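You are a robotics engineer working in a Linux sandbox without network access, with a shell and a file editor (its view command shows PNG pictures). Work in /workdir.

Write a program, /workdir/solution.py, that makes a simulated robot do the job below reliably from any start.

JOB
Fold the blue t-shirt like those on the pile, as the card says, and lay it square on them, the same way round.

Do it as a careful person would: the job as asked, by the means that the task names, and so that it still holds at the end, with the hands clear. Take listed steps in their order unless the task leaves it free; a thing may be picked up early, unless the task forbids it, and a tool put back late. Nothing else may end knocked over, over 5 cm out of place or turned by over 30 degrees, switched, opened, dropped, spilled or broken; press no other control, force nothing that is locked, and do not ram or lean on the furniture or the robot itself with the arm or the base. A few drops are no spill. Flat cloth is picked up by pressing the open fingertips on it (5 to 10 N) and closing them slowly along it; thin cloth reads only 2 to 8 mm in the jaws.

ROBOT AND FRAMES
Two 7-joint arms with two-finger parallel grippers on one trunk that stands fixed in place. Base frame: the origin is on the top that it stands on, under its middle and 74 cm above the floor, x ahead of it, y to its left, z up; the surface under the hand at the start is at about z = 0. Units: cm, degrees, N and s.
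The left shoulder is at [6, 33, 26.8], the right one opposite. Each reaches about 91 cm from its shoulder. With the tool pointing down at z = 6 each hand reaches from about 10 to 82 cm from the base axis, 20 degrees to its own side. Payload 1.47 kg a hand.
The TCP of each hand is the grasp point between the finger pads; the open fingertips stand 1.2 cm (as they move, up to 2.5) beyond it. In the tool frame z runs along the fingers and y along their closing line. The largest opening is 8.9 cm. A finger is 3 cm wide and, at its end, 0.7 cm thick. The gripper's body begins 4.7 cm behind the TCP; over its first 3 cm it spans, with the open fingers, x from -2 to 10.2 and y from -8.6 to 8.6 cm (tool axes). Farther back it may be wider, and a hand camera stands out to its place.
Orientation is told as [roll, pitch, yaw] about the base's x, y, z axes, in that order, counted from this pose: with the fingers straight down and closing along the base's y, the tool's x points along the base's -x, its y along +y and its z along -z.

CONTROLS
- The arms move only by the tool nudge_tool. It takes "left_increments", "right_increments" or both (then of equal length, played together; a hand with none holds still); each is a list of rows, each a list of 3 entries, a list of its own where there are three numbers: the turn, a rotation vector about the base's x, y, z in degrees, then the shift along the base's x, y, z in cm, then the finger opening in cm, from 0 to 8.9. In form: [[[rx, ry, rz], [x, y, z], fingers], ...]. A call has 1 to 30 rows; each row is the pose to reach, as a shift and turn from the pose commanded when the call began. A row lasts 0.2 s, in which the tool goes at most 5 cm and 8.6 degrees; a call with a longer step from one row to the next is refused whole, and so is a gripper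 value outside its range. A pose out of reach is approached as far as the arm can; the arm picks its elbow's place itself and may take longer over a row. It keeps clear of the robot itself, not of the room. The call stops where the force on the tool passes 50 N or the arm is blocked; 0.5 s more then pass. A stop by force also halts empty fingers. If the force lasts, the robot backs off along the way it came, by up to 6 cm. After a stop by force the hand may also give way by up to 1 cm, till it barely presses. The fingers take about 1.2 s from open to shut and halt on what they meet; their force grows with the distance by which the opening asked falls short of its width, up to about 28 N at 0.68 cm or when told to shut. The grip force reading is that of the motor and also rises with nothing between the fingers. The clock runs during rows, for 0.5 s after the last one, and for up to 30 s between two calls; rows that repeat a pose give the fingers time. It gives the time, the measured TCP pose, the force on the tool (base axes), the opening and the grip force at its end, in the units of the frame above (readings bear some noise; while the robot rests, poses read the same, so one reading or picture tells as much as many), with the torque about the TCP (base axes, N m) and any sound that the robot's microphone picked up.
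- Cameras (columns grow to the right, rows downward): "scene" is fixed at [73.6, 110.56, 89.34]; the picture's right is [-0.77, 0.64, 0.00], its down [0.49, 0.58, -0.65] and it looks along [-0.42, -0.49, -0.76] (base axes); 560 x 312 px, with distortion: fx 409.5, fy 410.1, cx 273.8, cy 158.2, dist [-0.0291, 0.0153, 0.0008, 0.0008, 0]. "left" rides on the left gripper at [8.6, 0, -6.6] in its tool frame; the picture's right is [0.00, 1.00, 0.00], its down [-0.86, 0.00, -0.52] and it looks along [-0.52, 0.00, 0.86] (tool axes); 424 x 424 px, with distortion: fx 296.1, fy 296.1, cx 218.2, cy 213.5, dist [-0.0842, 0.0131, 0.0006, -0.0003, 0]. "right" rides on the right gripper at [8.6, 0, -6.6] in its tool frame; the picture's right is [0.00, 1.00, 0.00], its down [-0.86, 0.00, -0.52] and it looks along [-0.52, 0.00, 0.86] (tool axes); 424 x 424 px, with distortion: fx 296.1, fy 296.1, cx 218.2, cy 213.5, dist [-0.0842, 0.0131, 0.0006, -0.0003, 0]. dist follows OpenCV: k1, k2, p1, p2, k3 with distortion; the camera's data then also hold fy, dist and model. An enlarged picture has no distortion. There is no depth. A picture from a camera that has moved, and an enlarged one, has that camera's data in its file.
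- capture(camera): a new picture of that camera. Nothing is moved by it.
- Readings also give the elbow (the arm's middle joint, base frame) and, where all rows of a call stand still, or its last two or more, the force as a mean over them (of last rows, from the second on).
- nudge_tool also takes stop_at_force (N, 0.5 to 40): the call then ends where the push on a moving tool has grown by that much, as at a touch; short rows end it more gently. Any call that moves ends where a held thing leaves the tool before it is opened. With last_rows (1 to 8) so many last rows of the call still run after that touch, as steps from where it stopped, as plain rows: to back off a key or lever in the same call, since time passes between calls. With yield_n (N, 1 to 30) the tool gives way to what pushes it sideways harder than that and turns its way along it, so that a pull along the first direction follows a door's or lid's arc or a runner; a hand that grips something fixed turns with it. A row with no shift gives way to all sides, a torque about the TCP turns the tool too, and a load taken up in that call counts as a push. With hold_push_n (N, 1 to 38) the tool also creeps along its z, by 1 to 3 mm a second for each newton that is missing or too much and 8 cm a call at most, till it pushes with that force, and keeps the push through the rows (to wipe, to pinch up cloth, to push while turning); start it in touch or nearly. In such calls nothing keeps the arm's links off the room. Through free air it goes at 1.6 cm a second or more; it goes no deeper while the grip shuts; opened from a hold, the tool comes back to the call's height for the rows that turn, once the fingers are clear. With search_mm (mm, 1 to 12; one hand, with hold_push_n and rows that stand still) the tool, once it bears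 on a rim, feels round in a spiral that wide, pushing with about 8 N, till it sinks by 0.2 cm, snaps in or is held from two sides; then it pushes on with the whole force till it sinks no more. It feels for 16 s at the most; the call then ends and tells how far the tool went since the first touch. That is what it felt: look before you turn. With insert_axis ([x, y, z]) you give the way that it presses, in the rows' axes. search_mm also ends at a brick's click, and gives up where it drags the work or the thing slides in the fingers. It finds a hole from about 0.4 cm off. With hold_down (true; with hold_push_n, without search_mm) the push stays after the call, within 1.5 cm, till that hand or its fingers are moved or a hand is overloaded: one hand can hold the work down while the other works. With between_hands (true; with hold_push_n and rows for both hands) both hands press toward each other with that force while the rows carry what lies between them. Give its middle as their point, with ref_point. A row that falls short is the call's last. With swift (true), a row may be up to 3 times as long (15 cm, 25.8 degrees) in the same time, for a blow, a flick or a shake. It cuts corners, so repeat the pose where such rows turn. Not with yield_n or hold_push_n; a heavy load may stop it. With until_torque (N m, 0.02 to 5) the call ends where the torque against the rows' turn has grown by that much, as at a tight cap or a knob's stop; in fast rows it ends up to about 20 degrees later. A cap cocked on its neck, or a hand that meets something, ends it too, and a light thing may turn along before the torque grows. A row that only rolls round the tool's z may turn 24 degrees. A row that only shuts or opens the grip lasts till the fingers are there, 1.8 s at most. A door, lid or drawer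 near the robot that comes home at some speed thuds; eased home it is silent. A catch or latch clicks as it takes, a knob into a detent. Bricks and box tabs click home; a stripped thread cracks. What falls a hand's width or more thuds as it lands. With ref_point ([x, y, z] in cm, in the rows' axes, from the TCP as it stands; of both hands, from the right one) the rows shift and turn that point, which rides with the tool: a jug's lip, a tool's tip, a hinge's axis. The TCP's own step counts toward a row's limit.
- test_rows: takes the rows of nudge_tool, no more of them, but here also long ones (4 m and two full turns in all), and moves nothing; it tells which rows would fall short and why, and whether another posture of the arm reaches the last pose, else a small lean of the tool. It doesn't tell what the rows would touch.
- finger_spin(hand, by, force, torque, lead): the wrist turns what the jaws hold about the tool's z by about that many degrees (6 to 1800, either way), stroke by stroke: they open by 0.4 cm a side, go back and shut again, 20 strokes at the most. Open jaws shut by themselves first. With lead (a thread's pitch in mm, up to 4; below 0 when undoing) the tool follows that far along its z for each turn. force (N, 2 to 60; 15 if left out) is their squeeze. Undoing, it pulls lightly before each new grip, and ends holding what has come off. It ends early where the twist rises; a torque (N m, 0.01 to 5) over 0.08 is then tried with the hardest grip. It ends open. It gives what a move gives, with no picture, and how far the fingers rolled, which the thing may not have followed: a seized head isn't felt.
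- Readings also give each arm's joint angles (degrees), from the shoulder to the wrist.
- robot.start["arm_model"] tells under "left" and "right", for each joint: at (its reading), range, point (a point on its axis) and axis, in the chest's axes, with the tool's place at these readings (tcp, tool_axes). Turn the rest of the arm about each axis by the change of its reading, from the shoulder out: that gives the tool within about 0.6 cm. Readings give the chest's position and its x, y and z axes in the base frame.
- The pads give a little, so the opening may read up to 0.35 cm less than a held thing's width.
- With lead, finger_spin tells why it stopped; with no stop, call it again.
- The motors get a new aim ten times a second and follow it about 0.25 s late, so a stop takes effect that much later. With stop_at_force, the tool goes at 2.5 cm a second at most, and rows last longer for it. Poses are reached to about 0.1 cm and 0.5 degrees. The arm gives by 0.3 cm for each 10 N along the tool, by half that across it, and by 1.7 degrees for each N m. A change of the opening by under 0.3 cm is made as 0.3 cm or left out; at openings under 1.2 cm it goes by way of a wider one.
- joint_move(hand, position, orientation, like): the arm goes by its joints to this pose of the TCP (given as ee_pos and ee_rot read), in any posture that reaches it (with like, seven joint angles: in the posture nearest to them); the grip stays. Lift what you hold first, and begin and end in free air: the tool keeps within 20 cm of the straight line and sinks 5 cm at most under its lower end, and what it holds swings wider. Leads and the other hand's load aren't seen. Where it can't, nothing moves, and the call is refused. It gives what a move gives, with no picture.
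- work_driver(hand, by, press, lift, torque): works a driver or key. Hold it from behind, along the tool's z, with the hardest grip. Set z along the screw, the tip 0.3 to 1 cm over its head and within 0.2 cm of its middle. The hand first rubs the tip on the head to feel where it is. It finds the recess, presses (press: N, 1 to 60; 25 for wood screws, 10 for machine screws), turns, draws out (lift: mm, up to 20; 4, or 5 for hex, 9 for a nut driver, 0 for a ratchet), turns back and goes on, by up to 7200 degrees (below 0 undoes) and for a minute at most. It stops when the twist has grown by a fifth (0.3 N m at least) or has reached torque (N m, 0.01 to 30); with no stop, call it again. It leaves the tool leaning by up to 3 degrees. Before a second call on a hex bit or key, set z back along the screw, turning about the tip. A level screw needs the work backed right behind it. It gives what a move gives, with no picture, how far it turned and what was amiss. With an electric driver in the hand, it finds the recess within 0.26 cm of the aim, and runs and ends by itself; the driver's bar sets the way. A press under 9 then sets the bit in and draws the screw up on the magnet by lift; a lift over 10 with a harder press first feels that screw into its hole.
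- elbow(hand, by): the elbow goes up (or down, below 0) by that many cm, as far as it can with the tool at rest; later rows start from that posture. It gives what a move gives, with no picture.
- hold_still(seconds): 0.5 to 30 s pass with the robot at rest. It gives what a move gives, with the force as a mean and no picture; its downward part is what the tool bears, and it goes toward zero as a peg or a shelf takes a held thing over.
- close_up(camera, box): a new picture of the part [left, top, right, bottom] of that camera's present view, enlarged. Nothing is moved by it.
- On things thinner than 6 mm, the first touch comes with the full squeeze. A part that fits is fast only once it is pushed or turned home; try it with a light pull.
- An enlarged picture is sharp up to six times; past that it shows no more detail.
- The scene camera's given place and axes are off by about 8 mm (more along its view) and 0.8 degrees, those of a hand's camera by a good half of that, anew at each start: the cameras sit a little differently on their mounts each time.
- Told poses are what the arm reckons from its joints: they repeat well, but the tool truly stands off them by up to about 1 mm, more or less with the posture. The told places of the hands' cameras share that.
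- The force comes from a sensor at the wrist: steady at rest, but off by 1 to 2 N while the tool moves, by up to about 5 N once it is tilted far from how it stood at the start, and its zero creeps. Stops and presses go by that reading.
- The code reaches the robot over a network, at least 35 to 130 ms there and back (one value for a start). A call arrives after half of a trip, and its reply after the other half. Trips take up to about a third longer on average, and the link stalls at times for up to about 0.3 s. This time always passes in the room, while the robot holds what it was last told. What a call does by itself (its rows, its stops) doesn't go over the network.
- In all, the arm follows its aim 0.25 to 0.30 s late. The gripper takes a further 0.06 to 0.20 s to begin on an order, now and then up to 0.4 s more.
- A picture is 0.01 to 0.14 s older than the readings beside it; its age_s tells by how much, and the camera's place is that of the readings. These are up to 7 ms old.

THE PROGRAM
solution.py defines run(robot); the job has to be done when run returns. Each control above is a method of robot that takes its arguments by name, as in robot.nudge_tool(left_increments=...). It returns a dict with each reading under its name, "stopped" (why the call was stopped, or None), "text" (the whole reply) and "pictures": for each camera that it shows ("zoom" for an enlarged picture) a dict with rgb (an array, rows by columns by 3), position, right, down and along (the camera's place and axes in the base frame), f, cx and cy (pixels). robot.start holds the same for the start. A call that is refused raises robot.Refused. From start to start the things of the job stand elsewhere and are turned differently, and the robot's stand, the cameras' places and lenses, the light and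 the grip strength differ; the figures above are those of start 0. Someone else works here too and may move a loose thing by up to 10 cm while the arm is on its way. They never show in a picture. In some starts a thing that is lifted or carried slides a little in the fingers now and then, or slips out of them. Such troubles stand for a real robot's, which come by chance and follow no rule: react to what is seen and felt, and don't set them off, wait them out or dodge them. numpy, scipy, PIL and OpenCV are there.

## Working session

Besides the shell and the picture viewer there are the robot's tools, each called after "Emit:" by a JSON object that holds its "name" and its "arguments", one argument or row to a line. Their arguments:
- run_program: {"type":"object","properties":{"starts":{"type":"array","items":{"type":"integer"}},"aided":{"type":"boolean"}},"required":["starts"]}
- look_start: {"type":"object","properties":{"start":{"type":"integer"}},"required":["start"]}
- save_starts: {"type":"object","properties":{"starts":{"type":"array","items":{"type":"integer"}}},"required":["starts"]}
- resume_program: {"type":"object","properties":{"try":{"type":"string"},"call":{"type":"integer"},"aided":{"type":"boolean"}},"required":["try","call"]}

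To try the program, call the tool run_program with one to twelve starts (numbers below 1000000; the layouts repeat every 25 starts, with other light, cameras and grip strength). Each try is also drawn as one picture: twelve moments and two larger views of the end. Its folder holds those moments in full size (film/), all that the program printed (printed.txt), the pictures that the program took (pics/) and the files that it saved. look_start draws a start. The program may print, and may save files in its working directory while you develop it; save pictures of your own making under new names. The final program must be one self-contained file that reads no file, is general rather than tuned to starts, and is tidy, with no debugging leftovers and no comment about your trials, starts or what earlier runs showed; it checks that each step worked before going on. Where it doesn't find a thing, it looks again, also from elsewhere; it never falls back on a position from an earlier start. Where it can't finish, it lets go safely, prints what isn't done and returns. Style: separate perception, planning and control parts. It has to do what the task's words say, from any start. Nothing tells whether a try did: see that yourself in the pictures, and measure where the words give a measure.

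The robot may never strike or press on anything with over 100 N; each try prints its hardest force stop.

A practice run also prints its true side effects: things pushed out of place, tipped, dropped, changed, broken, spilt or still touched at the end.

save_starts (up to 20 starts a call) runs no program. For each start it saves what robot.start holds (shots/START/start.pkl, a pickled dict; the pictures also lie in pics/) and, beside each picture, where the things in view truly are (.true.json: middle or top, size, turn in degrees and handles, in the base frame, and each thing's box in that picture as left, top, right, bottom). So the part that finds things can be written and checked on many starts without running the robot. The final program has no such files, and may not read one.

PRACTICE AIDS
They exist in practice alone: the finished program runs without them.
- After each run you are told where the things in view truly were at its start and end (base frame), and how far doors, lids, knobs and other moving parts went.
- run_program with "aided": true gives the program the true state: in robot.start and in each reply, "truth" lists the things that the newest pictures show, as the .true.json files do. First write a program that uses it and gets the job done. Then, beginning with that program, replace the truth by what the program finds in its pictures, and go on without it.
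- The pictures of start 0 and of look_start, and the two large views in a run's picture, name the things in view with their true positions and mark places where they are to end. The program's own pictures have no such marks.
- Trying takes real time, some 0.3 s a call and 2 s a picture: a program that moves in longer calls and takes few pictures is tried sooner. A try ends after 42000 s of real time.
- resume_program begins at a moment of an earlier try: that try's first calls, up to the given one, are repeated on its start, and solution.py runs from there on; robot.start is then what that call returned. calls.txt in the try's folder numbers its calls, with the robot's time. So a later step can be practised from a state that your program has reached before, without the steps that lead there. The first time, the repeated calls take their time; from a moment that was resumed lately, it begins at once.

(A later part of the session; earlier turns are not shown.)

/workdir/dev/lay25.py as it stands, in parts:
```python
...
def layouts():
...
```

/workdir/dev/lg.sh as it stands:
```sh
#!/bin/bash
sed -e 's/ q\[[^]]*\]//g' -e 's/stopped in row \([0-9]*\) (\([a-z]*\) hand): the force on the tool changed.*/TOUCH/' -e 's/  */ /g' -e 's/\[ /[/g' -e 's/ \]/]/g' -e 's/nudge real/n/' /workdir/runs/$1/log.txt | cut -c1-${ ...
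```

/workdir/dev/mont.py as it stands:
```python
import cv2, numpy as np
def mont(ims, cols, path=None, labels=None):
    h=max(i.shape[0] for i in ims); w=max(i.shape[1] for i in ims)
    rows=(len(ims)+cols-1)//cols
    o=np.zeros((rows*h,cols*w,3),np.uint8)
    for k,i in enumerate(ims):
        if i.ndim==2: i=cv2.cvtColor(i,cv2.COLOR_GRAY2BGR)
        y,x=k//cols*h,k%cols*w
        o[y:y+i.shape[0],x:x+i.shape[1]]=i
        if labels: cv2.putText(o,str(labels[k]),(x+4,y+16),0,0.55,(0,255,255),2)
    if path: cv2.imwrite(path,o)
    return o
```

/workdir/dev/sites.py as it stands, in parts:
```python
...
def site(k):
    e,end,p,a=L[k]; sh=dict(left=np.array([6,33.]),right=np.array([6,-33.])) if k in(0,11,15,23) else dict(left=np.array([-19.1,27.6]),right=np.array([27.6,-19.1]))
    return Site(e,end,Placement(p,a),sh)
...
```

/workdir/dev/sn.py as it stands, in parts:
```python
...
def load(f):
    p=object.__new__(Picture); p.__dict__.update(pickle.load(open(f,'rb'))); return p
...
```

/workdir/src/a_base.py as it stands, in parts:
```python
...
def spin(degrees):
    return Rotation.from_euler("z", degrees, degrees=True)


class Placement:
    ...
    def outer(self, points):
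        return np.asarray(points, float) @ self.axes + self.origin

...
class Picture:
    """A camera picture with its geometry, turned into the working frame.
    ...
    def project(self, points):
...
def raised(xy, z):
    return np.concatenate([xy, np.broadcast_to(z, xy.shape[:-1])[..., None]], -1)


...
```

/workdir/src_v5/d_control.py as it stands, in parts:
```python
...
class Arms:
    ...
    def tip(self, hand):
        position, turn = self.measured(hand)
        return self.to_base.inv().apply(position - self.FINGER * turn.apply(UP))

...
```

View /workdir/v/a.png

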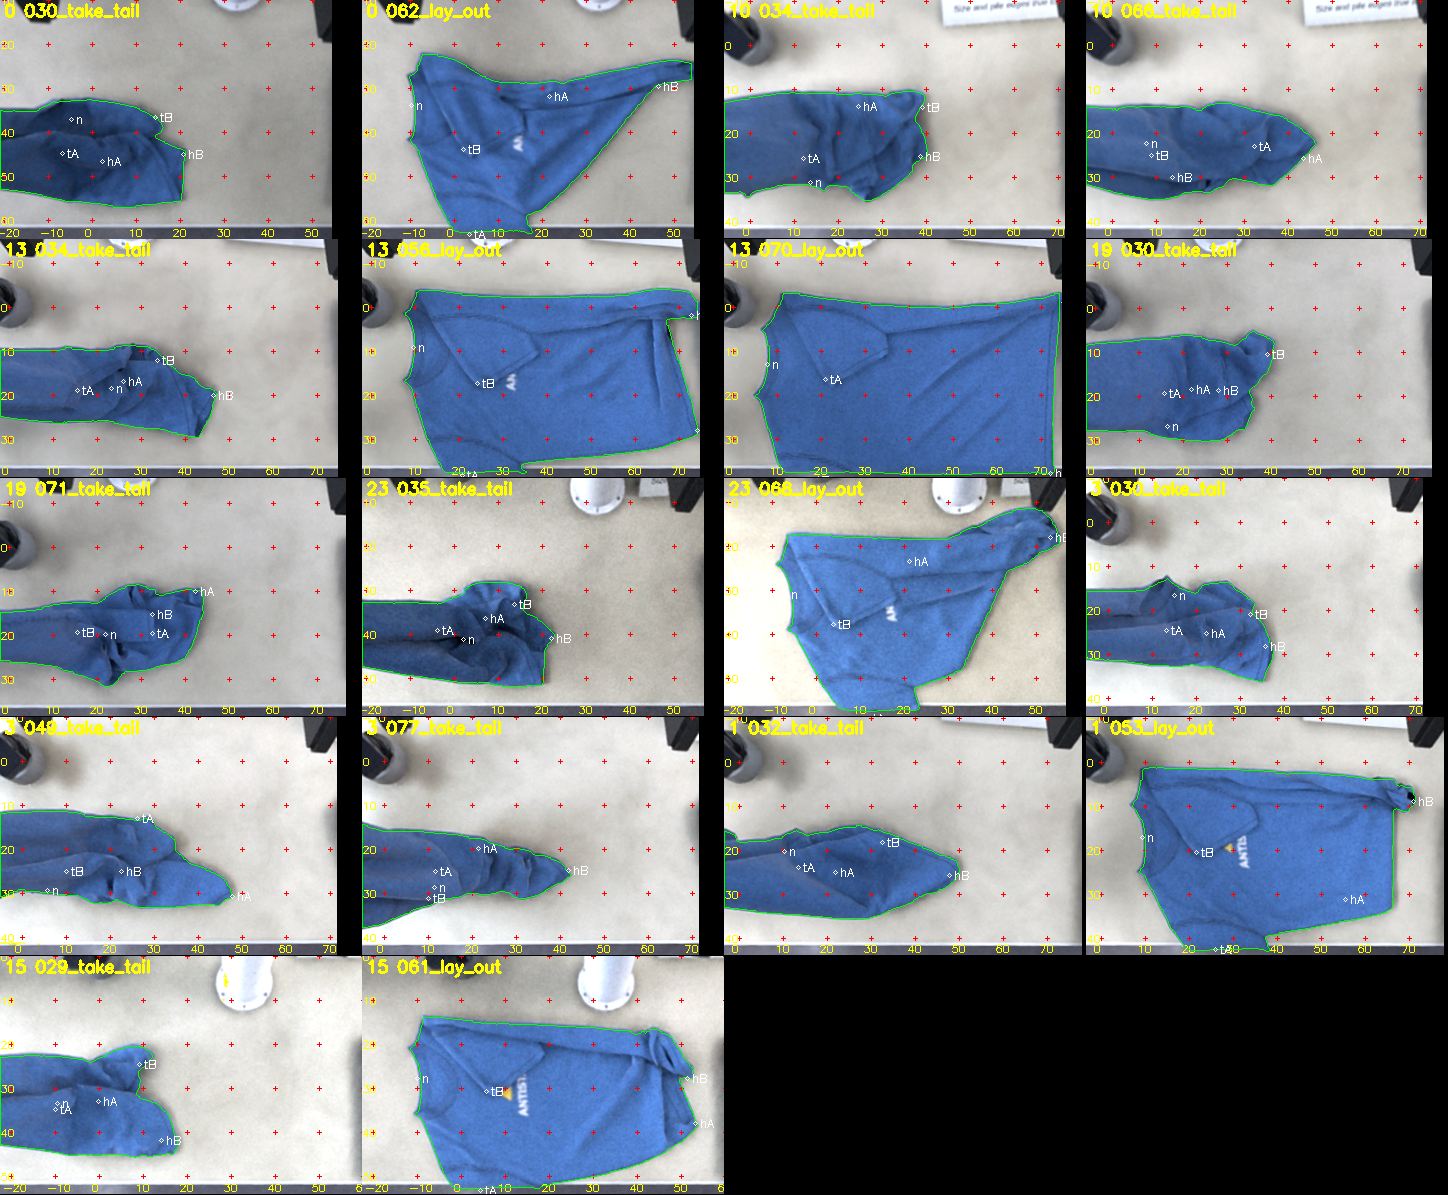

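```bash
cd /workdir; dev/lg.sh 028_start1 170 | sed -n '/>> take_tail/,/find_collar/p'; dev/lg.sh 028_start15 170 | sed -n '/= find_hem/,/find_collar/p'; python - <<'E'
import cv2,glob,sys
sys.path.insert(0,'dev')
from mont import mont
ims=[];n=[]
for s in (1,15):
    fs=sorted(glob.glob(f'runs/028_start{s}/film/*.png'))[-4:-1]+sorted(glob.glob(f'runs/028_start{s}/pics/*_left.png'))[-1:]
    for f in fs:
        im=cv2.imread(f); k=430/im.shape[1]
        ims.append(cv2.resize(cv2.convertScaleAbs(im,alpha=1.3),None,fx=k,fy=k)); n.append(f[5:])
mont(ims,4,'v/b.png',n)
E
```

```text
>> take_tail ()
#29 n 74 t=64.4 | r [21.9 41.8 78.5] F[0.1 -0.1 -1.3] o0.27 
#30 n 36 t=68.0 | r [24.8 13. 47.8] F[0.1 -0. -0.5] o0.27 
#31 n 36 t=71.1 | l [20.7 46.7 55.9] F[-0.1 -0.1 -0.3] o8.88 
#32 pic left TRUTH [25. 21.7 0.8] [25.6 47.7 0.2] [18.2 32.5 0.1] [23.9 13.3 46.6] [20.3 10.2 9.1] open 0.18 top 48.6 
 = tail_end <[24.1 49.8] 96.2 122>
>> pinch (l:Aim([24.3 47.9 0.] y6))
#33 n 42 t=74.5 | l [24.3 47.9 2.2] F[0.3 -0.1 -0.2] o4.0 
#34 n 23 t=76.3 | l [24.4 47.9 0.5] F[0.5 -0.1 1.4] o4.0 TOUCH
#35 n 73 t=82.2 | l [24.4 47.8 0.5] F[0.1 -0.4 4.2] o0.59 
>> spread ()
#36 n 49 t=87.7 | l [44.7 73.4 55.8] F[-0.3 -0.6 -0.8] o0.57 | r [44.8 17.5 56.] F[0.1 0.5 -0.4] o0.27 
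#37 n 28 t=91.0 | l [44.8 79.1 55.9] F[-0. -1.3 -0.8] o0.57 | r [44.7 12.1 56.1] F[0.6 2. -0.5] o0.27 TOUCH
 = spread 66.9
>> drape (66.9)
#38 n 65 t=96.5 | l [7.9 76.9 9.] F[0.4 -0.6 -0.3] o0.41 | r [7.9 11.5 2.9] F[0.1 0.5 0.4] o0.27 
#39 n 27 t=98.3 | r [7.8 9.5 15.] F[0.1 0.2 0.4] o2.48 
#40 n 64 t=103.0 | r [20.8 28.5 52.] F[-0. -0.1 0.2] o8.88 
#41 joint real 57 t=106.4 | r [20.9 28.5 52.] F[0.4 -0.1 0.2] o8.88 
#42 pic right TRUTH [-4.7 57.1 0.2] [6.6 78.3 8.6] [35. 58.5 0.1] [9. 10.9 1.6] [20.1 24.7 0.2] open 0.48 top 11.3 PILE [24.1 92.6] -1.1
 = find_shoulder <[21.8 24.] 48.6 >
>> pinch (r:Aim([27.5 39. 0.] y139))
#43 n 137 t=112.0 | r [27.5 39. 2.1] F[0.4 0.1 0.1] o3.48 
#44 n 61 t=114.0 | r [27.5 39.1 0.3] F[0. 0.1 1.6] o3.48 TOUCH
#45 n 91 t=116.5 | r [27.5 39.2 0.3] F[0.1 -0.6 4.] o0.41 
>> spread ()
#46 n 263 t=120.8 | l [44.8 67.2 56.] F[-0.2 -0.4 -0.3] o0.35 | r [44.9 23.7 55.8] F[-0.1 0.2 -0.5] o0.41 
#47 n 224 t=124.5 | l [44.7 73.9 56.] F[0.1 -1.8 -0.8] o0.35 | r [44.7 17.2 56.] F[0.1 1.3 -1.] o0.41 TOUCH
 = spread 56.7
 = take_by_side 56.7
>> lay_out (55.7 6.5)
#48 n 329 t=131.9 | l [9.4 66.8 13.6] F[0.8 -0.8 -0.7] o0.35 | r [9.3 12.1 3.9] F[0.4 0.4 0.] o0.41 
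#49 n 77 t=134.6 | l [9. 67.4 2.6] F[0.1 -0.4 0.7] o0.35 | r [3.3 12.1 1.8] F[0.5 0.5 0.1] o0.41 
#50 n 40 t=137.3 | l [11.3 67.5 14.3] F[0.4 -0.2 0.2] o2.43 | r [1.8 12.1 13.8] F[0.4 0.1 -0.1] o2.48 
#51 n 3 t=141.5 | l [20.8 46.4 56.1] F[0.4 -0.4 -0.1] o8.88 | r [58.6 -15.2 35.] F[0.1 -0. 0.] o8.88 
#52 joint real 2 t=143.1 | r [58.6 -15.1 35.] F[0.3 0.3 0.4] o8.88 
#53 pic left TRUTH [31.1 55.5 1.] [8.9 70.8 1.7] [20.5 21.5 1.2] [42.6 25.8 -8.4] [17. 9.3 0.2] open 0.61 top 6.3 
 = find_collar (<[17.3 7.8] 5.8 > 0.6)
 = find_hem (<[50.3 -0.2] -52.4 113> <[51.8 45.3] 45.4 126>)
#40 n 23 t=99.3 | l [18. 51.1 17.] F[0. 0.1 -0.2] o2.48 
>> pinch (l:Aim([49.2 44. 0.] y0) r:Aim([17.1 -6.6 0.] y-18))
#41 n 20 t=104.7 | l [49.3 44.1 2.2] F[0.1 0.3 0.4] o3.89 | r [17.1 -6.6 2.3] F[-0.1 0.1 0.1] o4.03 
#42 n 40 t=106.6 | l [49.3 43.9 0.2] F[0. 0.4 1.6] o3.89 TOUCH
#43 n 41 t=108.4 | r [17.1 -6.5 0.6] F[-0.3 -0.5 3.1] o4.03 TOUCH
#44 n 107 t=111.2 | l [49.4 44. 0.2] F[-0.4 0.3 4.6] o0.4 | r [17.2 -6.4 0.6] F[0. 1.3 4.7] o0.4 
>> spread ()
#45 n 202 t=118.0 | l [55. 54.6 55.8] F[-0.3 -0.3 -1.1] o0.36 | r [54.9 -1.6 55.8] F[0.1 0.8 -0.3] o0.36 
#46 n 142 t=122.9 | l [55. 64.1 56.] F[-0.1 -2. -0.7] o0.36 | r [55.1 -10.9 56.] F[0.1 2.1 0.] o0.36 TOUCH
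 = spread 75.0
>> drape (75.0)
#47 n 163 t=127.8 | l [18. 66.1 8.9] F[-0. -0.8 -0.2] o0.36 | r [18. -7.5 3.1] F[-0.2 1.1 0.1] o0.36 
#48 n 71 t=129.7 | r [18. -9.4 15.] F[0. 0.1 0.] o2.48 
#49 n 140 t=135.1 | r [31. 9.8 52.] F[0.1 0.1 0.2] o8.86 
#50 joint real 37 t=136.6 | r [31. 9.6 52.] F[0.1 0.5 0.3] o8.86 
#51 pic right TRUTH [25.4 36.8 0.6] [15.8 69.2 7.3] [35.5 46.6 0.5] [18.4 -4.8 3.3] [23.9 11.8 0.2] open 0.32 top 10.5 PILE [33.3 74.2] -0.3
 = find_shoulder <[25.5 10.6] 55.6 >
>> pinch (r:Aim([29.3 26.1 0.] y146))
#52 n 144 t=142.8 | r [29.4 26.1 2.3] F[-0.1 0.3 -0.3] o3.49 
#53 n 49 t=144.7 | r [29.3 26.2 0.3] F[0. 0.1 1.3] o3.49 TOUCH
#54 n 169 t=150.5 | r [29.2 26.3 0.3] F[-0.7 0.6 3.3] o0.32 
>> spread ()
#55 n 145 t=155.1 | l [55. 47.8 56.] F[0.2 -0.5 -1.] o0.36 | r [55.1 5.3 55.7] F[0.3 1.2 -0.9] o0.32 
#56 n 111 t=159.5 | l [55.1 56. 56.] F[0.1 -2.3 -0.8] o0.36 | r [55. -2.9 56.1] F[0.1 2.6 -0.4] o0.32 TOUCH
 = spread 58.9
 = take_by_side 58.9
>> lay_out (57.9 6.5)
#57 n 156 t=166.2 | l [17.5 50.1 13.7] F[0.4 -1.1 -0.4] o0.36 | r [17.5 -6.9 2.6] F[0.2 1.3 0.1] o0.32 
#58 n 71 t=168.4 | l [21.1 50.9 2.5] F[-0.2 -0.8 0.] o0.36 | r [15.5 -6.8 1.9] F[0.3 1. 0.1] o0.32 
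#59 n 68 t=171.1 | l [23.6 51. 14.4] F[0.1 -0. -0.4] o2.45 | r [14.1 -6.8 13.7] F[-0.4 0.5 -0.3] o2.52 
#60 n 4 t=176.1 | l [31. 27.5 56.] F[0.3 -0.4 -0.2] o8.89 | r [36.9 -29.1 35.] F[-0.3 0.4 -0.3] o8.89 
#61 pic left TRUTH [37.9 53.2 1.2] [27.7 51.4 0.5] [30.7 5.9 1.1] [53.1 4.4 -10.9] [27.8 -9.9 0.2] open 0.6 top 6.5 
 = find_collar (<[28.4 -11.1] 4.0 > 0.5)
```

View /workdir/v/b.png

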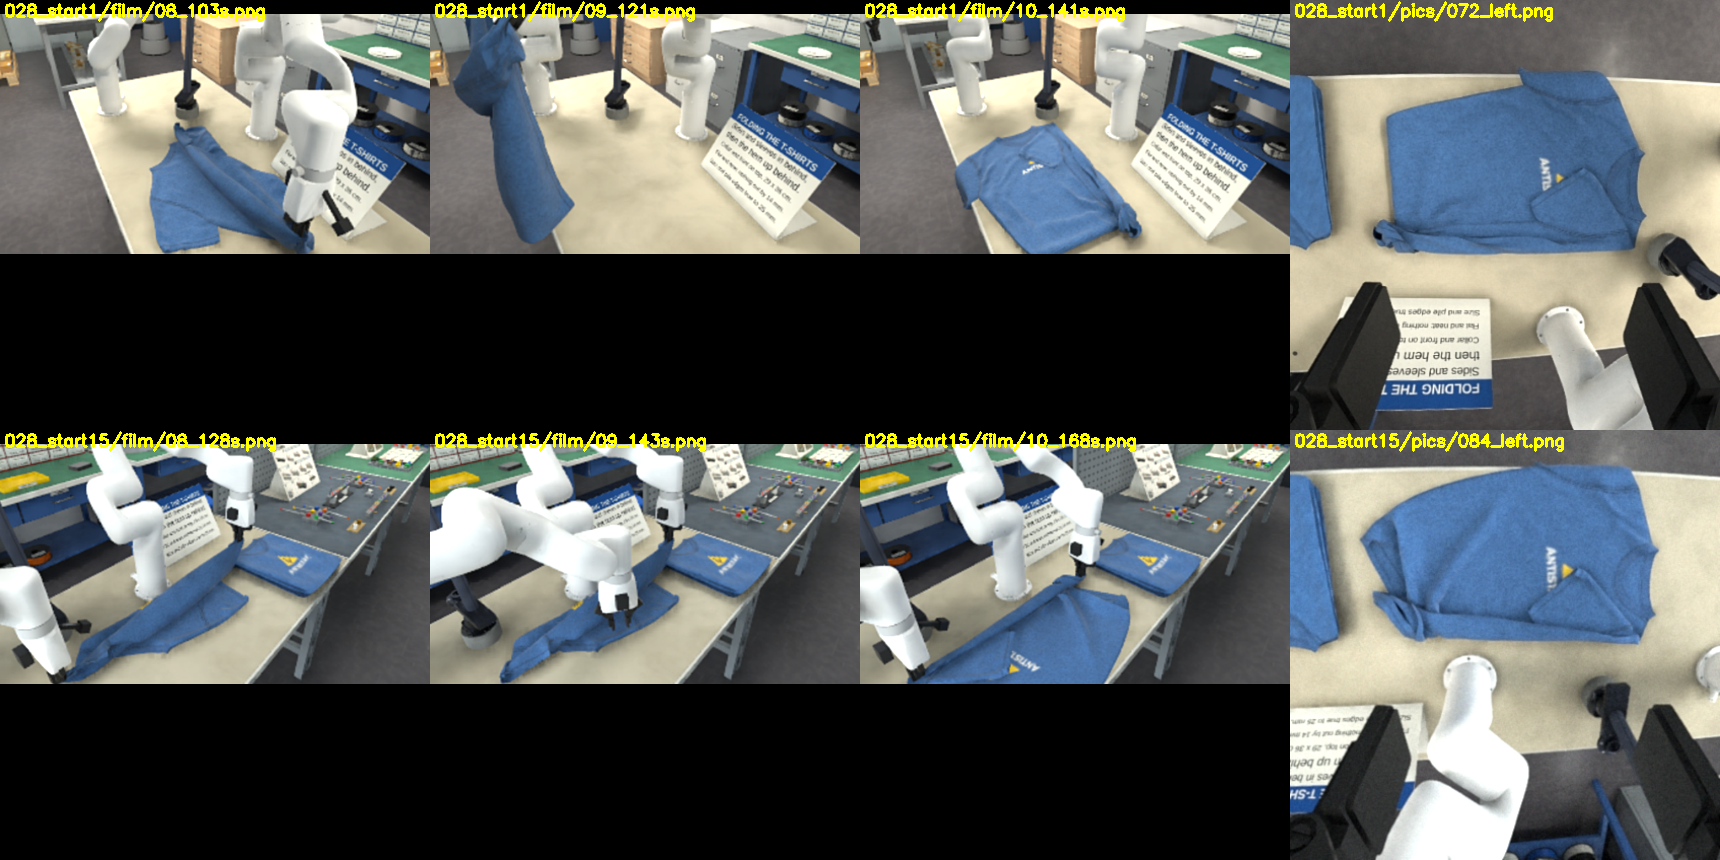

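```bash
cd /workdir
cat > /tmp/v.py <<'E'
import sys; sys.path.insert(0,'/workdir/dev')
exec(open('/workdir/dev/sites.py').read().split("if __name__")[0])
import pickle; from mont import mont
from lay25 import layouts
LL={l['s']:l for l in layouts()}
ims=[];n=[]
for s in range(25):
    st=pickle.load(open(f'/workdir/shots/{s}/start.pkl','rb')); ang=0 if s in(0,11,15,23) else -45
    if s in L: S=site(s)
    else: S=site(13 if s==4 or LL[s]['card'][0]<-18 else 1)
    P=Picture(st['pictures']['scene'],spin(-ang)); im=np.ascontiguousarray(st['pictures']['scene']['rgb'][...,::-1])
    for v,c in((67.5,(0,255,0)),(50 if ang else 42,(0,0,255))):
        q=P.project(raised(S.bed.outer([[-14,v-20],[-14,v],[14,v],[14,v-20]]),0.)); cv2.polylines(im,[q.astype(np.int32)],False,c,2)
    ims.append(cv2.resize(im,None,fx=.6,fy=.6)); n.append(f'{s} {P.position.round()}')
mont(ims,5,'/workdir/v/b.png',n)
E
python /tmp/v.py
```

```text
3 card only [-12.4  87.2]
4 card only [-19.4  86.8]
```

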